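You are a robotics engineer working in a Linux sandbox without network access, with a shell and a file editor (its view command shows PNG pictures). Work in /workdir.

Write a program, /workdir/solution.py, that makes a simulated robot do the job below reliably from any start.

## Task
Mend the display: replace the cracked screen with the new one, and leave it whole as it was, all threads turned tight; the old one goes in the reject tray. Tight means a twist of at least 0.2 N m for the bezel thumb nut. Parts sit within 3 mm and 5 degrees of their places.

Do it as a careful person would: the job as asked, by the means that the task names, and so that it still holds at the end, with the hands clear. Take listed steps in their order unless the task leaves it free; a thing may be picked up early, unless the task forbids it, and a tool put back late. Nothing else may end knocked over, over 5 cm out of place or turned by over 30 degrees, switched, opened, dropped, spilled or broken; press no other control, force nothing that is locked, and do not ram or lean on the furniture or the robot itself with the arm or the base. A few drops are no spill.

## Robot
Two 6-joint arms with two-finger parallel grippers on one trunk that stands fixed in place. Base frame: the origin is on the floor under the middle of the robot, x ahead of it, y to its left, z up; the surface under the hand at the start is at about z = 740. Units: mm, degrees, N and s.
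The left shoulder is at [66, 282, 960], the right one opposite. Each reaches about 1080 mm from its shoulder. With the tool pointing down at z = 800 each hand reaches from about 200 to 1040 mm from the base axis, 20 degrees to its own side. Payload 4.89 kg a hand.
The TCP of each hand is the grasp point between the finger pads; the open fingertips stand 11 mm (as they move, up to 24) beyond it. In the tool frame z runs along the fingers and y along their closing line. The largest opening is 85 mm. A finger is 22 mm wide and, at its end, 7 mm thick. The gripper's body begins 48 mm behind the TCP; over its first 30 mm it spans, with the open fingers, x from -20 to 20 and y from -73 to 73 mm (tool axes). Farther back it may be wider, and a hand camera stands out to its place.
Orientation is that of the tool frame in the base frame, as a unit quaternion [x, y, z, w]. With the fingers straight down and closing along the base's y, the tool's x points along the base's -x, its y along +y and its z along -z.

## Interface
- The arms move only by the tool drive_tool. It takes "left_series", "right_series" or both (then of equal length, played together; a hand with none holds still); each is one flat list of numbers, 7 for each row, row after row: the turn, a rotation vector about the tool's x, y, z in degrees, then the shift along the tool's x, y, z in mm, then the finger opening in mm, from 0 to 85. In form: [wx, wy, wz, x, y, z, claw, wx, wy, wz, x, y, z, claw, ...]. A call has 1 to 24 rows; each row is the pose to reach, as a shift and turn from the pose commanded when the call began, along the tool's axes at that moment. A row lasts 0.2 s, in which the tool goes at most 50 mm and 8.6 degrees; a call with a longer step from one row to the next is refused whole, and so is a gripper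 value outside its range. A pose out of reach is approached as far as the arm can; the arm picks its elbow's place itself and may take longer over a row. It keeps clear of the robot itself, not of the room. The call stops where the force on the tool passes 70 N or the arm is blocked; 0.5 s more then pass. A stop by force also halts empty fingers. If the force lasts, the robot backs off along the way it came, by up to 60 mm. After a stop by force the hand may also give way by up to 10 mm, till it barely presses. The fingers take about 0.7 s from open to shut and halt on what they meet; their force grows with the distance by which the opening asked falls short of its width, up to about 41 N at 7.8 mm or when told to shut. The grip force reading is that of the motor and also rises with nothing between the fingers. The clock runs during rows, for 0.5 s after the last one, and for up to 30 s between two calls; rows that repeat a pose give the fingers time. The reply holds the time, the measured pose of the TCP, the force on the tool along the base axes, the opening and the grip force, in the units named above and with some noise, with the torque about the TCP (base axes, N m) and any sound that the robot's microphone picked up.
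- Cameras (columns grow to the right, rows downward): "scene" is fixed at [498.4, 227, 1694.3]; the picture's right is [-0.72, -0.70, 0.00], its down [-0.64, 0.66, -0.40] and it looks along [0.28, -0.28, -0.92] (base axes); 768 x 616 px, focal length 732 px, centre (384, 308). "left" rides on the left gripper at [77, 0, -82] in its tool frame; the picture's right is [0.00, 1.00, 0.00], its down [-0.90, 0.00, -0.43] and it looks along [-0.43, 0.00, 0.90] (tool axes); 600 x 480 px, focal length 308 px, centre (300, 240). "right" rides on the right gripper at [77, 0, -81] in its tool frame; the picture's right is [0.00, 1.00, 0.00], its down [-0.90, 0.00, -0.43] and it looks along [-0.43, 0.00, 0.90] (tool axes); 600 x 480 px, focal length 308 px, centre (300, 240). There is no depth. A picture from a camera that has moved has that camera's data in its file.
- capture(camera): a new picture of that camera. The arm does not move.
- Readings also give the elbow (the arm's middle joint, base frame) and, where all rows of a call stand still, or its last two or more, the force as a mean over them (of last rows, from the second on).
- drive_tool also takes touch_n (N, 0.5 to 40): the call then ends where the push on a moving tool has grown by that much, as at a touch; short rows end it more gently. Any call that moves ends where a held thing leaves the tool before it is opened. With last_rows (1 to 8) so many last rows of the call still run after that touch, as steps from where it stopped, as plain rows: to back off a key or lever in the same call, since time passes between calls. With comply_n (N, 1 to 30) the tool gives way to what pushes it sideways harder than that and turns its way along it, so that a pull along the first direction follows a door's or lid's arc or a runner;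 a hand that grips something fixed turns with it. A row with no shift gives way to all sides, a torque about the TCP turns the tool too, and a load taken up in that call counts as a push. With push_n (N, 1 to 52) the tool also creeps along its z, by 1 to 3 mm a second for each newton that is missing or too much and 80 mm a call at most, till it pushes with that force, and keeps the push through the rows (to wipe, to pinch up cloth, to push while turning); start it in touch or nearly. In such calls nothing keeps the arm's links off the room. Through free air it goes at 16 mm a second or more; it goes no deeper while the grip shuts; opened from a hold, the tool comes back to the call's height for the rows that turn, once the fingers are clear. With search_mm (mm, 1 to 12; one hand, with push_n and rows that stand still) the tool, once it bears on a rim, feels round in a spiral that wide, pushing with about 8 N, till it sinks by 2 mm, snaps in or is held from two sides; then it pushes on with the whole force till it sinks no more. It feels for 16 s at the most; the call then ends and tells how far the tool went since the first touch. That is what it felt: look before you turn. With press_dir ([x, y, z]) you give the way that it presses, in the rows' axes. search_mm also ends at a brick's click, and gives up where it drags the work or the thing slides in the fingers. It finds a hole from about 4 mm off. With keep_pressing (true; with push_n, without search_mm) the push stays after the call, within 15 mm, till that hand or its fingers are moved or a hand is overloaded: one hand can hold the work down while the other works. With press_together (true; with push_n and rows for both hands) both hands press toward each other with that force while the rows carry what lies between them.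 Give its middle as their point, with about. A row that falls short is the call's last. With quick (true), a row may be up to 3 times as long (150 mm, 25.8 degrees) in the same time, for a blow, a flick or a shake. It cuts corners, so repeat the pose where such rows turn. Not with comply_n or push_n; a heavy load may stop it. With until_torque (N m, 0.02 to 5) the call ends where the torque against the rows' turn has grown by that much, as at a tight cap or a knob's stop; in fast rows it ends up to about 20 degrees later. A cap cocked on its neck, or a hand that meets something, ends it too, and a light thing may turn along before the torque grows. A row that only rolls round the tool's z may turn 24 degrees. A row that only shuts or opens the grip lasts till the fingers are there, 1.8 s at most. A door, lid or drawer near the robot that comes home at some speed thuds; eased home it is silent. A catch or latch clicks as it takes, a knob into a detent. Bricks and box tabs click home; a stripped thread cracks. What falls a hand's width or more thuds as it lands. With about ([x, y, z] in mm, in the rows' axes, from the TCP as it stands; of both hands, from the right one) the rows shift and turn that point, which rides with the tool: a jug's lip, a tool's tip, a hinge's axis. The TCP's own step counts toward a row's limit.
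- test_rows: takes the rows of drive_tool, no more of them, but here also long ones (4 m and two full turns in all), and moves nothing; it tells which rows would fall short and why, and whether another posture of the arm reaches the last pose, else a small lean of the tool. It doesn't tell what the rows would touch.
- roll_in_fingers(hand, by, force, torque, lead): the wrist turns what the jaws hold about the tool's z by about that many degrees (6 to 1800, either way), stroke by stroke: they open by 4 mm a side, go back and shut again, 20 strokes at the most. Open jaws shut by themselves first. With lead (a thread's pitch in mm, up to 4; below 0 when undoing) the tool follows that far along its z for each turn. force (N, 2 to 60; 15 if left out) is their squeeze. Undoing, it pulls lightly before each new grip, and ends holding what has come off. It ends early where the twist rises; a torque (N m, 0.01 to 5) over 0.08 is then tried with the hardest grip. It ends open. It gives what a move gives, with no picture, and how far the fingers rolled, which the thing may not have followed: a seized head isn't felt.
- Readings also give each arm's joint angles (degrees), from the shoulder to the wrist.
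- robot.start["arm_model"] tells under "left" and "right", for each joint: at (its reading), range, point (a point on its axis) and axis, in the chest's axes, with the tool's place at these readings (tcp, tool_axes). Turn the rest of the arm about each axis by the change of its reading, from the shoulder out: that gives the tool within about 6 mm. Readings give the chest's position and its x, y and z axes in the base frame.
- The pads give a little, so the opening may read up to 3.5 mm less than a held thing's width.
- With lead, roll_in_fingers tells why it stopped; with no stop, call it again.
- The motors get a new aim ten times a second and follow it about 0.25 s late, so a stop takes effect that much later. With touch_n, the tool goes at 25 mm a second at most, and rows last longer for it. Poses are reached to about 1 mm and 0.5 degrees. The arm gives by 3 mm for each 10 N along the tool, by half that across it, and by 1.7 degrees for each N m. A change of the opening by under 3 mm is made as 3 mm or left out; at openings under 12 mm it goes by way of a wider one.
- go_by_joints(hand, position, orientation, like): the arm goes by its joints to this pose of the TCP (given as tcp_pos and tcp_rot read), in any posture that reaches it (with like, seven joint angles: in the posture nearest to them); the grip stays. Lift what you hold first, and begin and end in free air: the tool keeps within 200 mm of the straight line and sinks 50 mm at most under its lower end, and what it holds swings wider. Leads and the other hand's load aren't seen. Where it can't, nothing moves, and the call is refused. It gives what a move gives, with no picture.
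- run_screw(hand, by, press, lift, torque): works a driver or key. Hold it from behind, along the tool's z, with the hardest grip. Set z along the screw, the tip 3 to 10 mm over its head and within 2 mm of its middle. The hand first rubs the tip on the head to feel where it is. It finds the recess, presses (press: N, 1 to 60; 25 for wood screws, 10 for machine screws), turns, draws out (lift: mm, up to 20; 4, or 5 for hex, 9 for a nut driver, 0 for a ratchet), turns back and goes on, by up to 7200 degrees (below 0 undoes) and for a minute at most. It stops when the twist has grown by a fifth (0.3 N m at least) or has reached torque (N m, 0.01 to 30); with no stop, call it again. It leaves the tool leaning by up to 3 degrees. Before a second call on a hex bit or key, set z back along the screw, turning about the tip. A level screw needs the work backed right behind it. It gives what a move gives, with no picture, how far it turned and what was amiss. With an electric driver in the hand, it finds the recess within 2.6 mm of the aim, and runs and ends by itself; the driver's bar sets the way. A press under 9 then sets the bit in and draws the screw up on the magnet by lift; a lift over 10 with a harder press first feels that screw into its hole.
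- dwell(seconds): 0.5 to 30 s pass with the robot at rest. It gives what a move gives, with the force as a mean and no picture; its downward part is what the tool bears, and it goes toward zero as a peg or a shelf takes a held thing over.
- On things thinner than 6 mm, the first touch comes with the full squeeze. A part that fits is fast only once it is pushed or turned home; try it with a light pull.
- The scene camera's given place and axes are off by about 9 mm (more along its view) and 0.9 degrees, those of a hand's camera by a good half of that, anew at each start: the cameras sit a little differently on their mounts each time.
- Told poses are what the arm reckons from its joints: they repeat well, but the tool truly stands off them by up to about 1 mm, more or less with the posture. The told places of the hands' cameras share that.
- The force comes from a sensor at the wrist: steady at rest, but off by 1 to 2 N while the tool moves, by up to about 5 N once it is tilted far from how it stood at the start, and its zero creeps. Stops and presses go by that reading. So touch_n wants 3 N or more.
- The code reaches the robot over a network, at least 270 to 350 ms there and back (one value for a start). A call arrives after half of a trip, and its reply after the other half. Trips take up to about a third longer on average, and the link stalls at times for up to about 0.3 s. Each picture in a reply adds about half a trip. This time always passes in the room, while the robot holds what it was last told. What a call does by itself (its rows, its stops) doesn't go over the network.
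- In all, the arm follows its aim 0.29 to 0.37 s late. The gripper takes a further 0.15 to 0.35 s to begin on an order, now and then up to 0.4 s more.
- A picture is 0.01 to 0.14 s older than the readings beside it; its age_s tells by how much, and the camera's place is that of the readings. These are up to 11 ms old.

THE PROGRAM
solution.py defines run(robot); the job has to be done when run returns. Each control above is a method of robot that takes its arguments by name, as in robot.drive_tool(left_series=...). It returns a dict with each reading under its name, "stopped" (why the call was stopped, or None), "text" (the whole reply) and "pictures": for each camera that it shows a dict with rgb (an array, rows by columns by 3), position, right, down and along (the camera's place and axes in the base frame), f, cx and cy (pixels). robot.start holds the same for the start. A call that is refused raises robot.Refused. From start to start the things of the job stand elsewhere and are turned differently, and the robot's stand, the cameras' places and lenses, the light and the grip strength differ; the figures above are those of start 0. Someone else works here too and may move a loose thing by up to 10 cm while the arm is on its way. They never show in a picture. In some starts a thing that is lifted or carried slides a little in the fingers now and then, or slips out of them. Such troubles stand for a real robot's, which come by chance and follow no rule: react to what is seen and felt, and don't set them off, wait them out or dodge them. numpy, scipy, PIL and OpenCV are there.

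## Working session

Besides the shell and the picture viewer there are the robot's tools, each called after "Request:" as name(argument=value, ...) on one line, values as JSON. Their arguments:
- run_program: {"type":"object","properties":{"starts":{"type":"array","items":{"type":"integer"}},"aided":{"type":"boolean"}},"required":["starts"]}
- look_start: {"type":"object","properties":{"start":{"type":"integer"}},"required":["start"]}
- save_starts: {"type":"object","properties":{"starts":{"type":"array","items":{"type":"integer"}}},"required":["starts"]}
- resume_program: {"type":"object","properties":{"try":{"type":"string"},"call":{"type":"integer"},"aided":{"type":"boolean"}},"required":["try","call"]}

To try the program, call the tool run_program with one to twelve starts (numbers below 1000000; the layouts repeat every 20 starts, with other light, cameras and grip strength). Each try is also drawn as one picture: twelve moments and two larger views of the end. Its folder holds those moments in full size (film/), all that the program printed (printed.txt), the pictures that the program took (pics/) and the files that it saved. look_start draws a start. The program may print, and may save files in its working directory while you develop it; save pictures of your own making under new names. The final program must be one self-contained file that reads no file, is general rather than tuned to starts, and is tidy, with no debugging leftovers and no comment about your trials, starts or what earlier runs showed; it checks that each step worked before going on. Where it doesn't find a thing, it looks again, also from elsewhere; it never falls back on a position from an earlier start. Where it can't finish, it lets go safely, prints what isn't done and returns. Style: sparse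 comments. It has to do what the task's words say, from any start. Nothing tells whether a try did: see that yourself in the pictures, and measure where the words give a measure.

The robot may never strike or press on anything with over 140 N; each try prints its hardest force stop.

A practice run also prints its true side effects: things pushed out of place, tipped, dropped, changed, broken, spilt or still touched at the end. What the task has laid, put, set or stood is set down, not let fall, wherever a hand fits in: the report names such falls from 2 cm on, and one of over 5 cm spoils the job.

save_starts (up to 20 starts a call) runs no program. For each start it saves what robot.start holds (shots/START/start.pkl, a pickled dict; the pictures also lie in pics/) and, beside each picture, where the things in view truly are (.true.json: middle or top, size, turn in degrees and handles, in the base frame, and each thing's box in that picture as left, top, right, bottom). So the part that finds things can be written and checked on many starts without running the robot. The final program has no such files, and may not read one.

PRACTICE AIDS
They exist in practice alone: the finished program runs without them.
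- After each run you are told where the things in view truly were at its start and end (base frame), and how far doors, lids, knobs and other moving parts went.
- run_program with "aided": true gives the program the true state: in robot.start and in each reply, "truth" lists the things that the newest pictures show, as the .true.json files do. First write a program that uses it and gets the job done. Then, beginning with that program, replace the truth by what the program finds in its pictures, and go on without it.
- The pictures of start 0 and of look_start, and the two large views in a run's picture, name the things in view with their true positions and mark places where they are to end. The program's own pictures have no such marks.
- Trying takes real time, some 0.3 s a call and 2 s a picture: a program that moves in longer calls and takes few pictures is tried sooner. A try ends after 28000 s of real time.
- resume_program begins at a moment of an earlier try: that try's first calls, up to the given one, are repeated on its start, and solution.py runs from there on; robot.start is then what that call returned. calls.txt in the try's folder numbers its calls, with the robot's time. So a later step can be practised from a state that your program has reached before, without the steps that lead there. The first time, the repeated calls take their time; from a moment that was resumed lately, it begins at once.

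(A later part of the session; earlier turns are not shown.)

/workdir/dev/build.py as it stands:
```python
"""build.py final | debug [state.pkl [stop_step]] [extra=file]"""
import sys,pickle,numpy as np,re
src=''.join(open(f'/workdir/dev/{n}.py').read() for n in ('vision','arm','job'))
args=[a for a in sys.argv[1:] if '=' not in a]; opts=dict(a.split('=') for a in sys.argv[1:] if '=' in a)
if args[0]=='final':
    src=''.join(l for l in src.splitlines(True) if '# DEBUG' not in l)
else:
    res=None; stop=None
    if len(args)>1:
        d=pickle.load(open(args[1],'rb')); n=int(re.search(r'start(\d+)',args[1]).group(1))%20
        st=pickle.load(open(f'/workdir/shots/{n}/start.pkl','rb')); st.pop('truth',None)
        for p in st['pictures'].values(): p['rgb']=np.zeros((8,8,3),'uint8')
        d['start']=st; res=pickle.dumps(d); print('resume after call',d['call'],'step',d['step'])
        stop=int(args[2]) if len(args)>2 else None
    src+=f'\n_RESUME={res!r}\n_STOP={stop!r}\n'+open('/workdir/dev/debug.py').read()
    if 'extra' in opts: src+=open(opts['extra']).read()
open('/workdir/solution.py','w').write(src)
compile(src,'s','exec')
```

```bash
cd /workdir; cat dev/debug.py; cat dev/x_drop.py; cat /tmp/stop10.py; cat dev/sum.sh dev/brief.sh dev/calls.sh dev/drops.py; ls runs
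```

```text
# ================================================================ development add-on
import time as _time, traceback as _tb, pickle as _pk, os as _os
from PIL import Image as _Image
np.set_printoptions(suppress=True, precision=2, linewidth=200)
_S = dict(clock=0, call=0, truth=[], n=0, ims=[], t0=_time.time())
_LOG = open('log.txt', 'w')
def log(*a):
    print(f"[{_S['call']} {_S['clock']:.0f}s]", *a, file=_LOG, flush=True)
def sp(p):
    if p is None: return 'None'
    return f'[{p.p[0]:.1f} {p.p[1]:.1f} {p.p[2]:.1f}] yaw {p.yaw:.2f} tilt {p.tilt:.2f}' + (f' sup {p.support:.2f}' if hasattr(p, 'support') else '')
def _draw(pose, text):
    view = pose.view; pts, seen, good, kind = pose.dbg
    im = (255 * (np.clip(view.rgb, 0, 255) / 255) ** 0.7) + (1 - view.clear[..., None]) * [30, 0, 30]
    im = im.clip(0, 255).astype('uint8')
    for u, s, g in zip(view.project(pose.at(pts)), seen, good):
        if s: cv2.circle(im, tuple(u.round().astype(int).tolist()), 0, (255, 255, 0) if g else (255, 0, 0), -1)
    cv2.putText(im, text, (2, 14), 0, 0.5, (255, 255, 255))
    _S['n'] += 1
    _Image.fromarray(im).save(f"fit_{_S['call']:04d}_{_S['n']:03d}.jpg", quality=90)
class _Robot:
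    def __init__(s, r): s.r, s.start, s.Refused = r, r.start, r.Refused
    def __getattr__(s, name):
        def call(**k):
            rep = getattr(s.r, name)(**k)
            _S['call'] += 1; _S['clock'] = rep.get('clock', _S['clock'])
            if rep.get('truth'): _S['truth'] = rep['truth']
            extra = [l for l in rep['text'].split('\n') if not l.startswith(('left_', 'right_', 'chest', 'clock', 'stopped', 'left joints allow', 'right joints allow')) and 'joints allow' not in l and 'stops so far' not in l] if name != 'capture' else []
            if extra: log('   TEXT', ' | '.join(extra)[:300])
            return rep
        return call
_TN = {'bezel': 'display bezel', 'display': 'display bezel', 'window': 'display window', 'screen': 'screen', 'nut': 'bezel thumb nut', 'tray': 'reject tray', 'housing': 'display housing', 'empty housing': 'display housing'}
def _truth(kind, pose):
    c = [t for t in _S['truth'] if _TN.get(kind.name, '?') in t['name'] and 'centre' in t]
    if not c: return ''
    t = min(c, key=lambda t: np.linalg.norm(np.array(t['centre']) - pose.p))
    return f" TRUE {t['centre']} yaw {t['yaw']} tilt {t.get('tilt')} z {t.get('foot_top_z')}"
def _wrap(owner, name, after=None, before=None):
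    f = owner[name] if isinstance(owner, dict) else getattr(owner, name)
    def g(*a, **k):
        if before: before(*a, **k)
        r = f(*a, **k)
        if after: after(r, *a, **k)
        return r
    if isinstance(owner, dict): owner[name] = g
    else: setattr(owner, name, g)
_bf = best_fit
def best_fit(view, kind, guesses, *a, **k):
    used = []
    def gen():
        for g in guesses: used.append(g); yield g
    r = _bf(view, kind, gen(), *a, **k)
    log('  spot', kind.name, f'#{len(used)}', sp(r), _truth(kind, r or used[0]), '' if r else 'near ' + sp(used[0]))
    _draw(r or fit(view, kind, used[0]), f"{_S['call']} {kind.name} {sp(r)}")
    return r
_wrap(globals(), 'levelled', lambda r, f, kind, *a, **k: kind.slack is not LEVEL and log('  level', kind.name, sp(r) if r is not f else 'NOT LEVEL'))
def _held(r, view, kind, e):
    log('  spot', kind.name, 'held', sp(r), _truth(kind, r))
    _draw(r if hasattr(r, 'dbg') else fit(view, kind, r), f"{_S['call']} held {sp(r)}")
_wrap(globals(), 'held_pose', _held)
_wrap(Job, 'make_room', None, lambda s, arm, part: log('DRAG', part.name, sp(part.pose)))
_wrap(globals(), 'calibrate', lambda r, *a: log('  calib', r[0], sp(r[1]), round(r[2], 2)))
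def _played(r, a, poses, turns=None, **k):
    log('   ', a.name[0], len(poses), k or '', 'claw', a.claw, 'tcp', a.pose.p, 'err', a.pose.p - a.aim.p, f'h {a.heading:.1f} tilt {a.pose.tilt:.1f}', 'F', a.force, 'M', a.moment, 'open', a.opening, (a.stopped or '')[:160])
_wrap(Arm, 'play', _played)
_wrap(Arm, 'lose', None, lambda a: log('  LOST', a.pose.p, a.opening, a.stopped))
def _swrap(name, after):
    _wrap(Job, name, after); setattr(Job, name, staticmethod(getattr(Job, name)))
_swrap('lower', lambda r, *a, **k: log('  lowered: above by', round(r, 2)))
_swrap('check_grip', lambda r, arm: log('  grip', arm.grip.p, (arm.grip.R * FLIP.inv()).as_rotvec(degrees=True)))
_wrap(Job, 'measure_gap', lambda r, s, arm: log('  gap', arm.name, round(r, 2)))
_wrap(globals(), 'lies_at', lambda r, view, kind, t: (log('  lies_at', kind.name, r, _truth(kind, t)), _draw(fit(view, kind, t), f'lies {r}')))
def _step(s, step, arm, *a):
    log('STEP', arm.name, step.__name__, *[getattr(x, 'name', x) for x in a])
    _save(s)
_wrap(Job, 'attempt', None, _step)
def _plain(o):
    if isinstance(o, Pose): return ('pose', o.p, o.R.as_quat())
    if isinstance(o, Part): return ('part', o.name)
    return o
def _parts(s): return [*s.nuts.values(), s.bezel, s.window, s.old, s.new, s.tray, s.rails]
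def _save(s):
    _S['step'] = _S.get('step', -1) + 1
    d = dict(call=_S['call'], step=_S['step'], busy=s.busy and s.busy.name,
             parts={p.name: {k: _plain(getattr(p, k)) for k in ('pose', 'home', 'target', 'gap')} for p in _parts(s)},
             arms={a.name: {k: _plain(getattr(a, k)) for k in ('aim', 'claw', 'mount', 'fix', 'site', 'load', 'grip')} for a in (s.left, s.right)})
    _pk.dump(d, open(f"state_{_S['step']:02d}.pkl", 'wb')); log('STATE', _S['step'])
def _restore(s, d):
    un = lambda o: o if not isinstance(o, tuple) else Pose(o[1], Rot.from_quat(o[2])) if o[0] == 'pose' else [p for p in _parts(s) if p.name == o[1]][0]
    for p in _parts(s):
        for k, v in d['parts'][p.name].items(): setattr(p, k, un(v))
    for a in (s.left, s.right):
        for k, v in d['arms'][a.name].items(): setattr(a, k, un(v))
    s.busy = d['busy'] and getattr(s, d['busy'])
    _S['step'] = d['step'] - 1; _S['call'] = d['call']
    all_steps = s.steps()
    s.steps = lambda: all_steps[d['step']:_STOP]
_oldinit = Retry.__init__
def _retry(self, *a): _oldinit(self, *a); log('RETRY', *a)
Retry.__init__ = _retry
_run = run
def run(robot):
    r = _Robot(robot)
    if _RESUME:
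        d = _pk.loads(_RESUME)
        pics = dict(robot.start.get('pictures', {}))
        r.start = dict(d['start'], **{k: v for k, v in robot.start.items() if k.startswith(('left_', 'right_', 'stopped'))})
        _wrap(Job, '__init__', lambda _, s, rob: _restore(s, d))
    try:
        _run(r)
    except Exception:
        _tb.print_exc(); log(_tb.format_exc())
    print('sim', _S['clock'], 'real', round(_time.time() - _S['t0']), 'calls', _S['call'])

import random as _rnd
_D = dict(left=None, count={}, rng=None)
_DROPS = dict(max=2, p=0.8, nut=False, flat=True)
def _arm_drop(s, arm, target):
    if _D['rng'] is None: _D['rng'] = _rnd.Random(int(abs(arm.fix.sum()) * 1e6))
    part = arm.load; key = (_S.get('step'), part.name); n = _D['count'].get(key, 0); _D['left'] = None
    if n < _DROPS['max'] and _DROPS['nut' if part.kind.round else 'flat'] and _D['rng'].random() < _DROPS['p']:
        held = arm.aim * arm.grip; total = apart(held, target)
        if total > 20:
            near = min(total, 55 if part.kind.round else 130 + part.kind.length / 2); d = _D['rng'].uniform(2, near)
            _D['left'] = total - d if apart(target, arm.site) < apart(held, arm.site) and not part.kind.round or part.kind.round and s.on_stud(arm, target) else d
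            _D['key'] = key
_wrap(Job, 'carry', None, _arm_drop)
_play = Arm.play
def _dropping(a, poses, turns=None, **k):
    if _D['left'] is not None and a.load and k.get('touch_n') == 6:
        last = a.aim
        for i, p in enumerate(poses):
            step = apart(p, last)
            if step >= _D['left']:
                p = Pose(last.p + (p.p - last.p) * _D['left'] / step, p.R)
                _play(a, poses[:i] + [p], **k); _D['left'] = None
                _D['count'][_D['key']] = _D['count'].get(_D['key'], 0) + 1
                log('DROP', a.load.name, a.site.inv().at((a.pose * a.grip).p).round())
                a.claw = a.load.kind.width + 4; _play(a, [a.aim]); a.claw = 0; a.lose()
            _D['left'] -= step; last = p
    return _play(a, poses, turns, **k)
Arm.play = _dropping
_steps = Job.steps
Job.steps = lambda s: _steps(s)[:10]
#!/bin/bash
# sum.sh run_dirs... : one-line-per-step summary
for d in "$@"; do echo "== $d"; grep -E "RETRY|LOST|STEP|lowered|gap |Traceback|Error|TEXT|DROP|DRAG" $d/log.txt | sed -E 's/  */ /g; s/lowered: above by/v/; s/^\[([0-9]+) [0-9]+s\] (RETRY|LOST|DROP|DRAG)/<\1> \2/; s/^\[[0-9]+ [0-9]+s\] //; s/STEP (l|r)(eft|ight) /| \1./; s/gap (left|right)/g/; s/\.survey//; s/remove_nut/off/; s/ (empty )?housing//; s/tighten [0-9.]+/t/' | cut -c1-100 | tr '\n' ' '; echo; done
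#!/bin/bash
# brief.sh run_dir : log without plain moves
grep -v "^\[[0-9]* [0-9]*s\]     [lr] \|STATE" $1/log.txt | cut -c1-${2:-150}
#!/bin/bash
# calls.sh run_dir from to
awk -v a=$2 -v b=$3 '{n=substr($1,2)+0; if (n>=a && n<=b) print}' $1/log.txt | sed 's/  */ /g' | cut -c1-${4:-200}
import sys,re
for d in sys.argv[1:]:
    print('==',d); L=[re.sub(' +',' ',l.strip()) for l in open(d+'/log.txt')]; want=None
    for l in L:
        c=l[1:].split(' ')[0]
        if 'DROP' in l: want=l.split('DROP ')[1]; print(c,'DROP',want,end=' -> '); key=want.split(' [')[0].split()[-1]
        elif want and f'spot {key}' in l and 'held' not in l: print(l.split('spot ')[1].replace(key,'')[:150]); want=None
        elif 'DRAG' in l or 'RETRY' in l and 'slipped' not in l: print('      ',c,l.split('] ',1)[1][:110])
        elif 'STEP' in l and want: print(); want=None
002_start0
003_start0
004_start0
005_start0
006_start0
007_start0
007_start3
007_start5
008_start0
008_start14
009_start0
009_start14
009_start9
010_start0
010_start1
010_start14
010_start2
010_start3
010_start9
011_start0
012_start10
012_start11
012_start12
012_start13
012_start14
012_start15
012_start16
012_start4
012_start5
012_start6
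012_start7
012_start8
013_start14
013_start5
013_start8
```

View /workdir/start0/pics/000_scene.png

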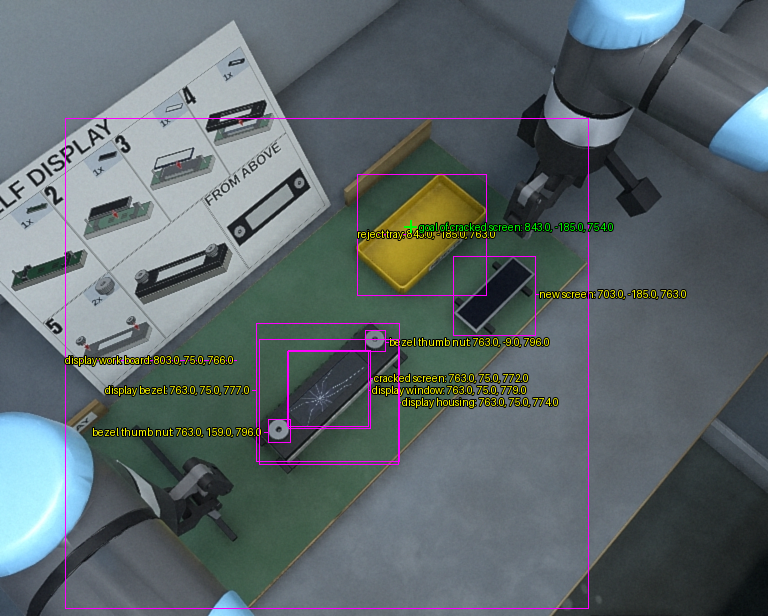

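```bash
cd /workdir; python dev/build.py debug
```

```text
(no output)
```

Request:
run_program(starts=[17,18,19,14], aided=true)

```text
start 17: the program ran to its end; ended at 1132 s after 505 calls; force stops 0; side effects: none; picture: runs/014_start17/film.png
truly, at the start (base frame, mm): new screen middle [603.0, -185.0, 763.0], turned -90.0 degrees; display window middle [663.0, 75.0, 779.0], turned -90.0 degrees; display bezel middle [663.0, 75.0, 777.0], turned -90.0 degrees; bezel thumb nut middle [663.0, 159.0, 796.0], turned -90.0 degrees; bezel thumb nut middle [663.0, -9.0, 796.0], turned -90.0 degrees; cracked screen middle [663.0, 75.0, 772.0], turned -90.0 degrees; reject tray top [743.0, -185.0, 754.0], turned -90.0 degrees; reject tray middle [743.0, -185.0, 763.0], turned -90.0 degrees; display housing middle [663.0, 75.0, 774.0], turned -90.0 degrees; display work board middle [703.0, 75.0, 766.0], turned -90.0 degrees
truly, at the end (base frame, mm): new screen middle [663.0, 76.0, 772.0], turned -90.0 degrees; display window middle [663.0, 75.0, 779.0], turned -91.0 degrees; display bezel middle [662.0, 76.0, 777.0], turned -91.0 degrees; bezel thumb nut middle [664.0, 160.0, 795.0], turned 89.0 degrees; bezel thumb nut middle [662.0, -8.0, 796.0], turned 40.0 degrees; cracked screen middle [743.0, -186.0, 758.0], turned -90.0 degrees; reject tray top [743.0, -185.0, 754.0], turned -90.0 degrees; reject tray middle [743.0, -185.0, 763.0], turned -90.0 degrees; display housing middle [663.0, 76.0, 774.0], turned -91.0 degrees; display work board middle [703.0, 75.0, 766.0], turned -90.0 degrees
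The display is mended.
sim 1131.4 real 1905 calls 505

start 18: the program ran to its end; ended at 1146 s after 529 calls; force stops 0; side effects: none; picture: runs/014_start18/film.png
truly, at the start (base frame, mm): new screen middle [703.0, -185.0, 763.0], turned -90.0 degrees; display window middle [763.0, 75.0, 779.0], turned -90.0 degrees; display bezel middle [763.0, 75.0, 777.0], turned -90.0 degrees; bezel thumb nut middle [763.0, 159.0, 796.0], turned -90.0 degrees; bezel thumb nut middle [763.0, -9.0, 796.0], turned -90.0 degrees; cracked screen middle [763.0, 75.0, 772.0], turned -90.0 degrees; reject tray top [843.0, -185.0, 754.0], turned -90.0 degrees; display housing middle [763.0, 75.0, 774.0], turned -90.0 degrees; reject tray middle [843.0, -185.0, 763.0], turned -90.0 degrees; display work board middle [803.0, 75.0, 766.0], turned -90.0 degrees
truly, at the end (base frame, mm): new screen middle [763.0, 76.0, 772.0], turned -91.0 degrees; display window middle [763.0, 76.0, 779.0], turned -91.0 degrees; display bezel middle [764.0, 76.0, 777.0], turned -91.0 degrees; bezel thumb nut middle [764.0, 160.0, 796.0], turned -92.0 degrees; bezel thumb nut middle [762.0, -8.0, 795.0], turned -127.0 degrees; cracked screen middle [843.0, -185.0, 758.0], turned -90.0 degrees; reject tray top [843.0, -185.0, 754.0], turned -90.0 degrees; reject tray middle [843.0, -185.0, 763.0], turned -90.0 degrees; display housing middle [763.0, 76.0, 774.0], turned -91.0 degrees; display work board middle [803.0, 75.0, 766.0], turned -90.0 degrees
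The display is mended.
sim 1146.1 real 1983 calls 529

start 19: the program ran to its end; ended at 1260 s after 566 calls; force stops 0; side effects: none; picture: runs/014_start19/film.png
truly, at the start (base frame, mm): new screen middle [653.0, -185.0, 763.0], turned -90.0 degrees; display window middle [713.0, 75.0, 779.0], turned -90.0 degrees; display bezel middle [713.0, 75.0, 777.0], turned -90.0 degrees; bezel thumb nut middle [713.0, 159.0, 796.0], turned -90.0 degrees; bezel thumb nut middle [713.0, -9.0, 796.0], turned -90.0 degrees; cracked screen middle [713.0, 75.0, 772.0], turned -90.0 degrees; reject tray top [793.0, -185.0, 754.0], turned -90.0 degrees; display housing middle [713.0, 75.0, 774.0], turned -90.0 degrees; display work board middle [753.0, 75.0, 766.0], turned -90.0 degrees; reject tray middle [793.0, -185.0, 763.0], turned -90.0 degrees; display leaflet middle [1028.0, 111.0, 873.0], turned -90.0 degrees
truly, at the end (base frame, mm): new screen middle [712.0, 74.0, 772.0], turned -90.0 degrees; display window middle [712.0, 74.0, 779.0], turned -90.0 degrees; display bezel middle [711.0, 74.0, 777.0], turned -90.0 degrees; bezel thumb nut middle [713.0, 158.0, 795.0], turned 87.0 degrees; bezel thumb nut middle [712.0, -10.0, 796.0], turned 40.0 degrees; cracked screen middle [793.0, -186.0, 758.0], turned -90.0 degrees; reject tray top [793.0, -185.0, 754.0], turned -90.0 degrees; reject tray middle [793.0, -185.0, 763.0], turned -90.0 degrees; display housing middle [712.0, 74.0, 774.0], turned -90.0 degrees; display work board middle [753.0, 75.0, 766.0], turned -90.0 degrees
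Setback: the new screen does not lie in its seat.
The display is mended.
sim 1260.1 real 2057 calls 566

start 14: the program ran to its end; ended at 1188 s after 537 calls; force stops 0; side effects: none; picture: runs/014_start14/film.png
truly, at the start (base frame, mm): new screen middle [803.0, -235.0, 763.0], turned -90.0 degrees; display window middle [863.0, 25.0, 779.0], turned -90.0 degrees; display bezel middle [863.0, 25.0, 777.0], turned -90.0 degrees; bezel thumb nut middle [863.0, 109.0, 796.0], turned -90.0 degrees; bezel thumb nut middle [863.0, -59.0, 796.0], turned -90.0 degrees; cracked screen middle [863.0, 25.0, 772.0], turned -90.0 degrees; reject tray top [943.0, -235.0, 754.0], turned -90.0 degrees; display housing middle [863.0, 25.0, 774.0], turned -90.0 degrees; reject tray middle [943.0, -235.0, 763.0], turned -90.0 degrees
truly, at the end (base frame, mm): new screen middle [863.0, 24.0, 772.0], turned -90.0 degrees; display window middle [862.0, 24.0, 779.0], turned -91.0 degrees; display bezel middle [862.0, 24.0, 777.0], turned -91.0 degrees; bezel thumb nut middle [864.0, 108.0, 795.0], turned 89.0 degrees; bezel thumb nut middle [862.0, -60.0, 796.0], turned 49.0 degrees; cracked screen middle [943.0, -236.0, 758.0], turned -90.0 degrees; reject tray top [943.0, -235.0, 754.0], turned -90.0 degrees; reject tray middle [943.0, -235.0, 763.0], turned -90.0 degrees; display housing middle [863.0, 24.0, 774.0], turned -91.0 degrees; display work board middle [903.0, 25.0, 766.0], turned -90.0 degrees
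Setback: the left nut found nothing to rest on.
The display is mended.
sim 1187.7 real 1972 calls 537
```

```bash
cd /workdir; dev/sum.sh runs/014_*; python dev/t15.py runs/014_* | tail -30
```

```text
== runs/014_start14
| l | r | r.off v 0.78 | l.off v 0.48 | l.park bezel 35 v 0.25 | l.park window -48 v 0.1 | r.reject v 0.2 | r.refit new screen v 11.86 v -0.32 | l.refit window v 0.2 | l.refit bezel v -0.22 | l.screw_on <308> RETRY the left nut found nothing to rest on v 6.21 v 6.21 v 6.41 v 6.01 v 6.31 v -0.19 g 0.5 g 0.2 | r.screw_on v -1.0 g 0.7 g 0.4 | r.t g 0.3 | l.t g -0.3 | r.t g 0.4 | l.t g -0.1 
== runs/014_start17
| l | r | r.off v 0.68 | l.off v 0.68 | l.park bezel 35 v 0.2 | l.park window -48 v -0.2 | r.reject v 0.2 | r.refit new screen v -0.4 | l.refit window v 4.0 v -0.1 | l.refit bezel v 0.56 | l.screw_on v -1.2 g 0.5 g 0.3 | r.screw_on v -1.3 g 0.3 | r.t g 0.4 | l.t g -0.1 | r.t g 0.5 | l.t g -0.2 
== runs/014_start18
| l | r | r.off v 0.08 | l.off v 0.08 | l.park bezel 35 v 0.06 | l.park window -48 v 0.3 | r.reject v 0.1 | r.refit new screen v 12.9 v 13.0 v 12.9 v 13.0 v 13.0 v 0.2 | l.refit window v -0.0 | l.refit bezel v 0.1 | l.screw_on v -1.5 g 0.4 | r.screw_on v -0.8 g 0.5 g -0.1 | r.t g -0.4 | l.t g 0.4 | r.t g -0.2 | l.t g 0.1 
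== runs/014_start19
| l | r | r.off v 0.18 | l.off v 0.78 | l.park bezel 35 v -0.0 | l.park window -48 v 0.2 | r.reject v 0.1 | r.refit new screen v 13.1 v 13.1 v 12.6 v 0.4 <254> RETRY the new screen does not lie in its seat v 0.1 v 12.9 v -0.0 | l.refit window v -0.1 | l.refit bezel v -0.1 | l.screw_on v -0.7 g 0.5 g 0.3 | r.screw_on v -1.0 g 0.5 g 0.3 | r.t g 0.2 | l.t g 0.2 | r.t g 0.2 | l.t g 0.0 
new [-0.77 -0.15] [0.38 0.33] 5 15 dyaw 0.07
window [-0.04  0.03] [0.37 0.15] 4 5 dyaw 0.12
bezel [-0.33  0.4 ] [0.32 0.13] 4 4 dyaw 0.17
nut [-0.28  0.16] [0.32 0.44] 8 13 dyaw 0.11
```

View /workdir/runs/014_start19/film.png

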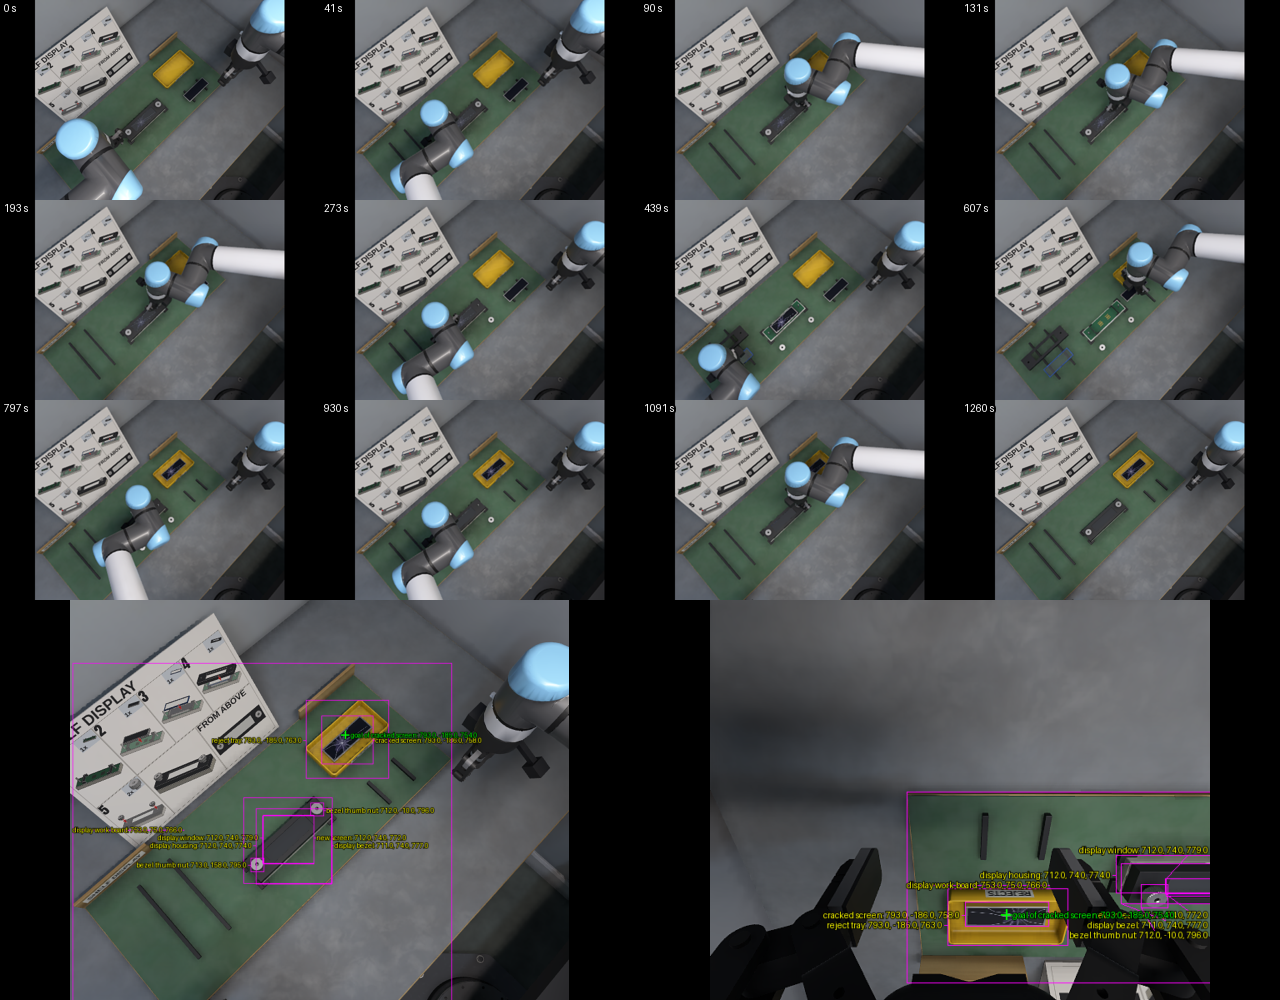

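```bash
cd /workdir; cat dev/t15.py; dev/calls.sh runs/014_start19 205 290 190 | grep -v "^\[[0-9]* [0-9]*s\] r [0-9]* claw"
```

```text
exec(open('/workdir/dev/off.py').read())
data={'new':[],'window':[],'bezel':[],'nut':[]}
for d in sys.argv[1:]:
    R=Run(d); pocket=None; what=None; M0=None
    for i,(c,l) in enumerate(R.log):
        if 'STEP' in l:
            w=l.split(); what=w[5] if w[4]=='refit' else 'nut' if w[4]=='screw_on' else None; arm=w[3]; pocket=None
        if ('housing #' in l or 'spot stud' in l) and 'None' not in l[:40]: pocket=ppose(l)
        if ' grip [' in l: g=re.findall(r'\[([-\d. ]+)\]',l[8:]); gp=np.array(g[0].split(),float); gr=np.array(g[1].split(),float)
        if 'lowered' in l and pocket and what:
            tcp,o,h=R.tcp(c,arm); pls=[x for cc,x in R.log if cc<=c and ' tcp ' in x]; pl=pls[-1]
            M=lambda x:np.array(re.search(r' M \[(.*?)\]',x).group(1).split(),float)
            m0=M([x for x in pls if 'stopped' not in x][-1])
            tilt=float(re.search(r'tilt ([\d.]+)',pl).group(1))
            T=hanging(tcp,h); p=T.R.inv().apply(T.at(gp)-pocket.p)[:2]
            if np.hypot(*p)<5 and tilt<1: data[what].append([*p,float(l.split()[-1])<2,*T.R.inv().apply(M(pl)-m0)[:2],wrap(2*(h-gr[2]-pocket.yaw))/2])
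W=np.full((420,1260,3),255,'uint8')
for j,(k,v) in enumerate(data.items()):
    v=np.array(v); ok=v[:,2]>0; print(k,v[ok,:2].mean(0),v[ok,:2].std(0),ok.sum(),len(v),'dyaw',v[ok,5].std().round(2))
    if k=='bezel': continue
    o=np.array([210+420*min(j,2),210])
    for t in range(-2,3): cv2.line(W,tuple((o+[t*100,-200]).tolist()),tuple((o+[t*100,200]).tolist()),(200,200,200) if t else (0,0,0)); cv2.line(W,tuple((o+[-200,t*100]).tolist()),tuple((o+[200,t*100]).tolist()),(200,200,200) if t else (0,0,0))
    cv2.putText(W,k,tuple((o-190).tolist()),0,.6,(0,0,0))
    for r in v:
        p=tuple((o+r[:2]*100).astype(int).tolist()); m=np.clip(r[4]/.15,-1,1)
        cv2.circle(W,p,7 if r[2] else 5,(0,180,0) if r[2] else (int(220-220*max(m,0)),int(220-220*abs(m)),int(220-220*max(-m,0))),-1)
        if not r[2]: cv2.circle(W,p,5,(0,0,0),1)
cv2.imwrite('/tmp/m.png',W)
[205 491s] r 1 {'touch_n': 6} claw 0 tcp [ 793.4 -185.6 809. ] err [ 0.4 0.01 -0.2 ] h 269.8 tilt 0.2 F [-0.3 0.6 -1.2] M [-0.07 -0.02 -0.01] open 42.0 
[206 491s] level screen [793.5 -185.6 793.0] yaw 269.81 tilt 0.00 sup 0.98
[206 491s] spot screen held [793.5 -185.6 793.0] yaw 269.81 tilt 0.00 sup 0.98 TRUE [793.0, -186.0, 788.0] yaw -90.0 tilt 0 z [784.0, 793.0]
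[206 491s] grip [-0.02 -0.05 16.01] [ 0.01 -0.01 -0.03]
[207 494s] r 7 {'touch_n': 4} claw 0 tcp [ 793.8 -185.3 784.3] err [0.79 0.33 0.1 ] h 269.8 tilt 0.2 F [ 0.3 0.5 -1.4] M [-0.03 0.01 0.02] open 42.0 
[208 496s] r 20 {'touch_n': 3.5} claw 0 tcp [ 793.6 -185.2 779.3] err [0.59 0.43 0. ] h 269.8 tilt 0.2 F [ 0.2 0.4 -0.2] M [-0.03 0. 0.01] open 42.0 stopped in row 7 (right hand): the force 
[208 496s] lowered: above by 0.1
[213 503s] spot tray #1 [793.3 -185.8 776.2] yaw 90.12 tilt 0.00 sup 1.00 TRUE [793.0, -185.0, 763.0] yaw -90.0 tilt 0 z [750.0, 776.0] 
[215 506s] spot screen #1 [793.9 -185.1 761.6] yaw 269.70 tilt 0.06 sup 0.99 TRUE [793.0, -186.0, 758.0] yaw -90.0 tilt 0 z [754.0, 763.0] 
[215 506s] level screen NOT LEVEL
[215 506s] STEP right refit new screen empty housing
[215 506s] STATE 7
[217 509s] spot empty housing #1 [713.0 74.4 768.2] yaw 90.14 tilt 0.00 sup 0.78 TRUE [712.0, 75.0, 774.0] yaw -90.0 tilt 0 z [750.0, 798.0] 
[219 513s] spot screen #1 [653.2 -184.6 767.5] yaw 90.03 tilt 0.54 sup 0.99 TRUE [653.0, -185.0, 763.0] yaw -90.0 tilt 0 z [759.0, 768.0] 
[219 513s] level screen [653.2 -184.7 768.2] yaw 90.02 tilt 0.00 sup 0.99
[221 518s] r 8 {'touch_n': 5} claw 56 tcp [ 653.7 -184.8 797.8] err [ 0.5 -0.12 -0.3 ] h 270.3 tilt 0.2 F [-0.2 0.3 -0.6] M [-0.03 -0.05 0.04] open 56.0 
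[222 520s] r 5 {'touch_n': 5} claw 56 tcp [ 653.4 -184.8 783.8] err [ 0.2 -0.12 -0.3 ] h 270.2 tilt 0.2 F [-0.1 0.2 -0.7] M [-0.03 -0.03 0.02] open 56.0 
[228 530s] level screen [653.6 -184.6 792.9] yaw 270.19 tilt 0.00 sup 0.92
[228 530s] spot screen held [653.6 -184.6 792.9] yaw 270.19 tilt 0.00 sup 0.92 TRUE [653.0, -185.0, 788.0] yaw -90.0 tilt 0 z [784.0, 793.0]
[228 530s] grip [-0.35 0.06 15.81] [ 0.07 -0.23 0.13]
[229 536s] r 11 {'touch_n': 6} claw 0 tcp [ 713.5 -103.4 831. ] err [-0.17 -0.23 -0. ] h 270.3 tilt 0.1 F [-0.5 0.2 -1.7] M [-0.03 -0.1 -0.01] open 42.0 
[230 536s] level screen [713.5 -103.1 815.2] yaw 270.21 tilt 0.00 sup 0.97
[230 536s] spot screen held [713.5 -103.1 815.2] yaw 270.21 tilt 0.00 sup 0.97 TRUE [713.0, -104.0, 810.0] yaw -90.0 tilt 0 z [806.0, 815.0]
[230 536s] grip [-0.37 0.01 15.81] [ 0.08 -0.25 0.1 ]
[231 544s] r 18 {'touch_n': 6} claw 0 tcp [713. 74.6 830.8] err [-0.02 -0.09 -0.2 ] h 270.2 tilt 0.2 F [ 0.1 -0.1 -1.5] M [0.01 0.01 0.01] open 42.0 
[232 544s] level screen [713.0 74.9 815.0] yaw 270.13 tilt 0.00 sup 0.97
[232 544s] spot screen held [713.0 74.9 815.0] yaw 270.13 tilt 0.00 sup 0.97 TRUE [713.0, 74.0, 810.0] yaw -90.0 tilt 0 z [806.0, 815.0]
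[232 544s] grip [-0.39 -0.05 15.81] [ 0.05 -0.22 0.16]
[233 547s] r 6 {'touch_n': 4} claw 0 tcp [713.2 74.6 808.8] err [ 0.25 -0.06 -0.2 ] h 270.3 tilt 0.2 F [-0.1 0.3 -1.1] M [-0.03 0. 0.01] open 42.0 
[234 550s] r 17 {'touch_n': 3.5} claw 0 tcp [713.7 74.6 806.1] err [ 0.75 -0.06 0. ] h 270.3 tilt 0.2 F [-0.5 0. 0.6] M [ 0.01 -0.06 0. ] open 42.0 stopped in row 6 (right hand): the force o
[234 550s] lowered: above by 13.1
[236 551s] level screen [713.4 74.9 794.1] yaw 270.24 tilt 0.00 sup 0.96
[236 551s] spot screen held [713.4 74.9 794.1] yaw 270.24 tilt 0.00 sup 0.96 TRUE [713.0, 75.0, 789.0] yaw -90.0 tilt 0 z [785.0, 794.0]
[236 551s] grip [-0.4 0.05 15.81] [ 0.05 -0.24 0.07]
[238 555s] r 1 {'touch_n': 4} claw 0 tcp [713.7 74.7 808.5] err [ 0.76 0.04 -0.5 ] h 270.3 tilt 0.2 F [-0.2 0.4 -1.2] M [-0.04 -0.02 0. ] open 42.0 
[239 557s] r 17 {'touch_n': 3.5} claw 0 tcp [713.6 74.7 806.1] err [0.66 0.04 0. ] h 270.3 tilt 0.2 F [-0.3 0.5 0.6] M [-0.05 -0.02 0. ] open 42.0 stopped in row 6 (right hand): the force on
[239 557s] lowered: above by 13.1
[241 558s] level screen [713.5 75.0 794.2] yaw 270.24 tilt 0.00 sup 0.95
[241 558s] spot screen held [713.5 75.0 794.2] yaw 270.24 tilt 0.00 sup 0.95 TRUE [713.0, 75.0, 789.0] yaw -90.0 tilt 0 z [785.0, 794.0]
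[241 558s] grip [-0.39 0.06 15.81] [ 0.05 -0.24 0.06]
[243 562s] r 1 {'touch_n': 4} claw 0 tcp [712.7 73.8 808.5] err [-0.06 -0.86 -0.5 ] h 270.3 tilt 0.2 F [ 0.4 0.5 -1.2] M [-0.06 0.04 -0.01] open 42.0 
[244 564s] r 17 {'touch_n': 3.5} claw 0 tcp [712.8 74. 805.6] err [ 0.04 -0.66 0. ] h 270.2 tilt 0.5 F [-0.3 0.5 0.1] M [-0.1 -0.02 -0.01] open 42.0 stopped in row 6 (right hand): the force 
[244 564s] lowered: above by 12.6
[246 565s] level screen [712.7 75.4 793.6] yaw 270.20 tilt 0.00 sup 0.87
[246 565s] spot screen held [712.7 75.4 793.6] yaw 270.20 tilt 0.00 sup 0.87 TRUE [712.0, 75.0, 789.0] yaw -90.0 tilt 0 z [784.0, 794.0]
[246 565s] grip [-0.46 0.09 15.81] [ 0.07 -0.53 0.05]
[248 569s] r 1 {'touch_n': 4} claw 0 tcp [713. 75.2 808.6] err [ 0.21 0.33 -0.4 ] h 270.3 tilt 0.3 F [-0.1 0.2 -1.5] M [-0.02 -0.02 0.01] open 42.0 
[249 573s] r 17 {'touch_n': 3.5} claw 0 tcp [713.1 75.2 793.4] err [0.31 0.33 0. ] h 270.2 tilt 0.4 F [ 0. 0. -0.1] M [ 0.02 -0.02 0.02] open 42.0 stopped in row 16 (right hand): the force o
[249 573s] lowered: above by 0.4
[254 579s] lies_at screen False TRUE [712.0, 75.0, 772.0] yaw -90.0 tilt 0 z [768.0, 777.0]
[254 579s] RETRY the new screen does not lie in its seat
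[256 582s] spot screen #1 [712.6 75.1 776.4] yaw 270.04 tilt 0.33 sup 1.00 TRUE [712.0, 75.0, 772.0] yaw -90.0 tilt 0 z [768.0, 777.0] 
[256 582s] level screen [712.6 74.9 777.2] yaw 270.06 tilt 0.00 sup 1.00
[258 586s] r 6 {'touch_n': 5} claw 56 tcp [712.4 75. 807.1] err [-0.21 0.06 0. ] h 270.2 tilt 0.2 F [ 0. 0.5 -0.3] M [-0.06 0.01 0.02] open 56.0 
[259 588s] r 5 {'touch_n': 5} claw 56 tcp [712.5 75. 793.1] err [-0.11 0.06 0. ] h 270.2 tilt 0.2 F [-0.2 0.2 -0.1] M [-0.01 -0.04 0.02] open 56.0 
[265 598s] level screen [712.9 75.0 814.8] yaw 270.21 tilt 0.00 sup 0.99
[265 598s] spot screen held [712.9 75.0 814.8] yaw 270.21 tilt 0.00 sup 0.99 TRUE [712.0, 75.0, 810.0] yaw -90.0 tilt 0 z [805.0, 814.0]
[265 598s] grip [-0.11 -0.08 16.01] [-0.25 -0.12 0.02]
[266 607s] r 18 {'touch_n': 6} claw 0 tcp [ 713.2 -103.2 831.3] err [-0.23 -0.24 0.1 ] h 270.2 tilt 0.3 F [-0.4 0.5 -1.4] M [-0.05 -0.05 0. ] open 42.0 
[267 607s] level screen [713.3 -103.1 815.3] yaw 270.29 tilt 0.00 sup 0.99
[267 607s] spot screen held [713.3 -103.1 815.3] yaw 270.29 tilt 0.00 sup 0.99 TRUE [713.0, -104.0, 811.0] yaw -90.0 tilt 0 z [806.0, 815.0]
[267 607s] grip [-0.12 -0.01 16.01] [-0.24 -0.15 -0.06]
[268 613s] r 11 {'touch_n': 6} claw 0 tcp [ 653.3 -184.4 809.7] err [0.18 0.36 0.5 ] h 270.3 tilt 0.3 F [ 0. 0.8 -1.1] M [-0.1 -0.01 0.01] open 42.0 
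[269 613s] level screen [653.4 -184.4 793.7] yaw 270.25 tilt 0.00 sup 0.96
[269 613s] spot screen held [653.4 -184.4 793.7] yaw 270.25 tilt 0.00 sup 0.96 TRUE [653.0, -185.0, 789.0] yaw -90.0 tilt 0 z [784.0, 793.0]
[269 613s] grip [-0.08 -0. 16.01] [-0.25 -0.15 -0.02]
[270 616s] r 6 {'touch_n': 4} claw 0 tcp [ 653.2 -184.3 789.2] err [0.08 0.42 0. ] h 270.2 tilt 0.2 F [-0.2 0.6 -1. ] M [-0.09 -0.06 0. ] open 42.0 
[271 618s] r 20 {'touch_n': 3.5} claw 0 tcp [ 653.4 -184.5 784.3] err [0.28 0.22 0. ] h 270.3 tilt 0.3 F [ 0. 0.3 -0.1] M [-0.07 -0.04 0.02] open 42.0 stopped in row 7 (right hand): the forc
[271 618s] lowered: above by 0.1
[276 626s] spot empty housing #1 [713.0 74.2 768.2] yaw 90.13 tilt 0.00 sup 0.81 TRUE [712.0, 75.0, 774.0] yaw -90.0 tilt 0 z [750.0, 798.0] 
[278 630s] spot screen #1 [653.5 -184.3 767.2] yaw 270.27 tilt 0.35 sup 0.99 TRUE [653.0, -185.0, 763.0] yaw -90.0 tilt 0 z [759.0, 768.0] 
[278 630s] level screen [653.6 -184.5 768.2] yaw 270.25 tilt 0.00 sup 0.80
[280 635s] r 8 {'touch_n': 5} claw 56 tcp [ 653.9 -184.8 798.3] err [ 0.33 -0.33 0.2 ] h 270.3 tilt 0.1 F [-0.1 0.5 -0.2] M [-0.05 -0.06 0. ] open 56.0 
[281 637s] r 5 {'touch_n': 5} claw 56 tcp [ 653.8 -185. 783.7] err [ 0.23 -0.53 -0.4 ] h 270.3 tilt 0.1 F [-0.1 0.7 -0.6] M [-0.1 -0.04 0. ] open 56.0 
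[287 646s] level screen [653.7 -184.4 793.5] yaw 270.37 tilt 0.00 sup 0.95
[287 646s] spot screen held [653.7 -184.4 793.5] yaw 270.37 tilt 0.00 sup 0.95 TRUE [653.0, -185.0, 789.0] yaw -90.0 tilt 0 z [784.0, 793.0]
[287 646s] grip [-0.53 0.06 15.81] [ 0.17 -0.2 -0.01]
[288 652s] r 11 {'touch_n': 6} claw 0 tcp [ 714. -103.1 830.7] err [ 0.3 0.26 -0.3 ] h 269.8 tilt 0.1 F [ 0.2 0.2 -1.1] M [-0.02 0.02 -0.01] open 42.0 
[289 652s] level screen [713.9 -102.5 814.9] yaw 269.84 tilt 0.00 sup 0.97
[289 652s] spot screen held [713.9 -102.5 814.9] yaw 269.84 tilt 0.00 sup 0.97 TRUE [713.0, -103.0, 810.0] yaw -90.0 tilt 0 z [806.0, 815.0]
[289 652s] grip [-0.69 0.03 15.81] [ 0.13 -0.22 -0.01]
[290 661s] r 18 {'touch_n': 6} claw 0 tcp [712.9 73.7 830.5] err [-0.17 -0.51 -0.5 ] h 269.8 tilt 0.1 F [-0.1 0.1 -1.1] M [ 0. -0.02 0. ] open 42.0 
```

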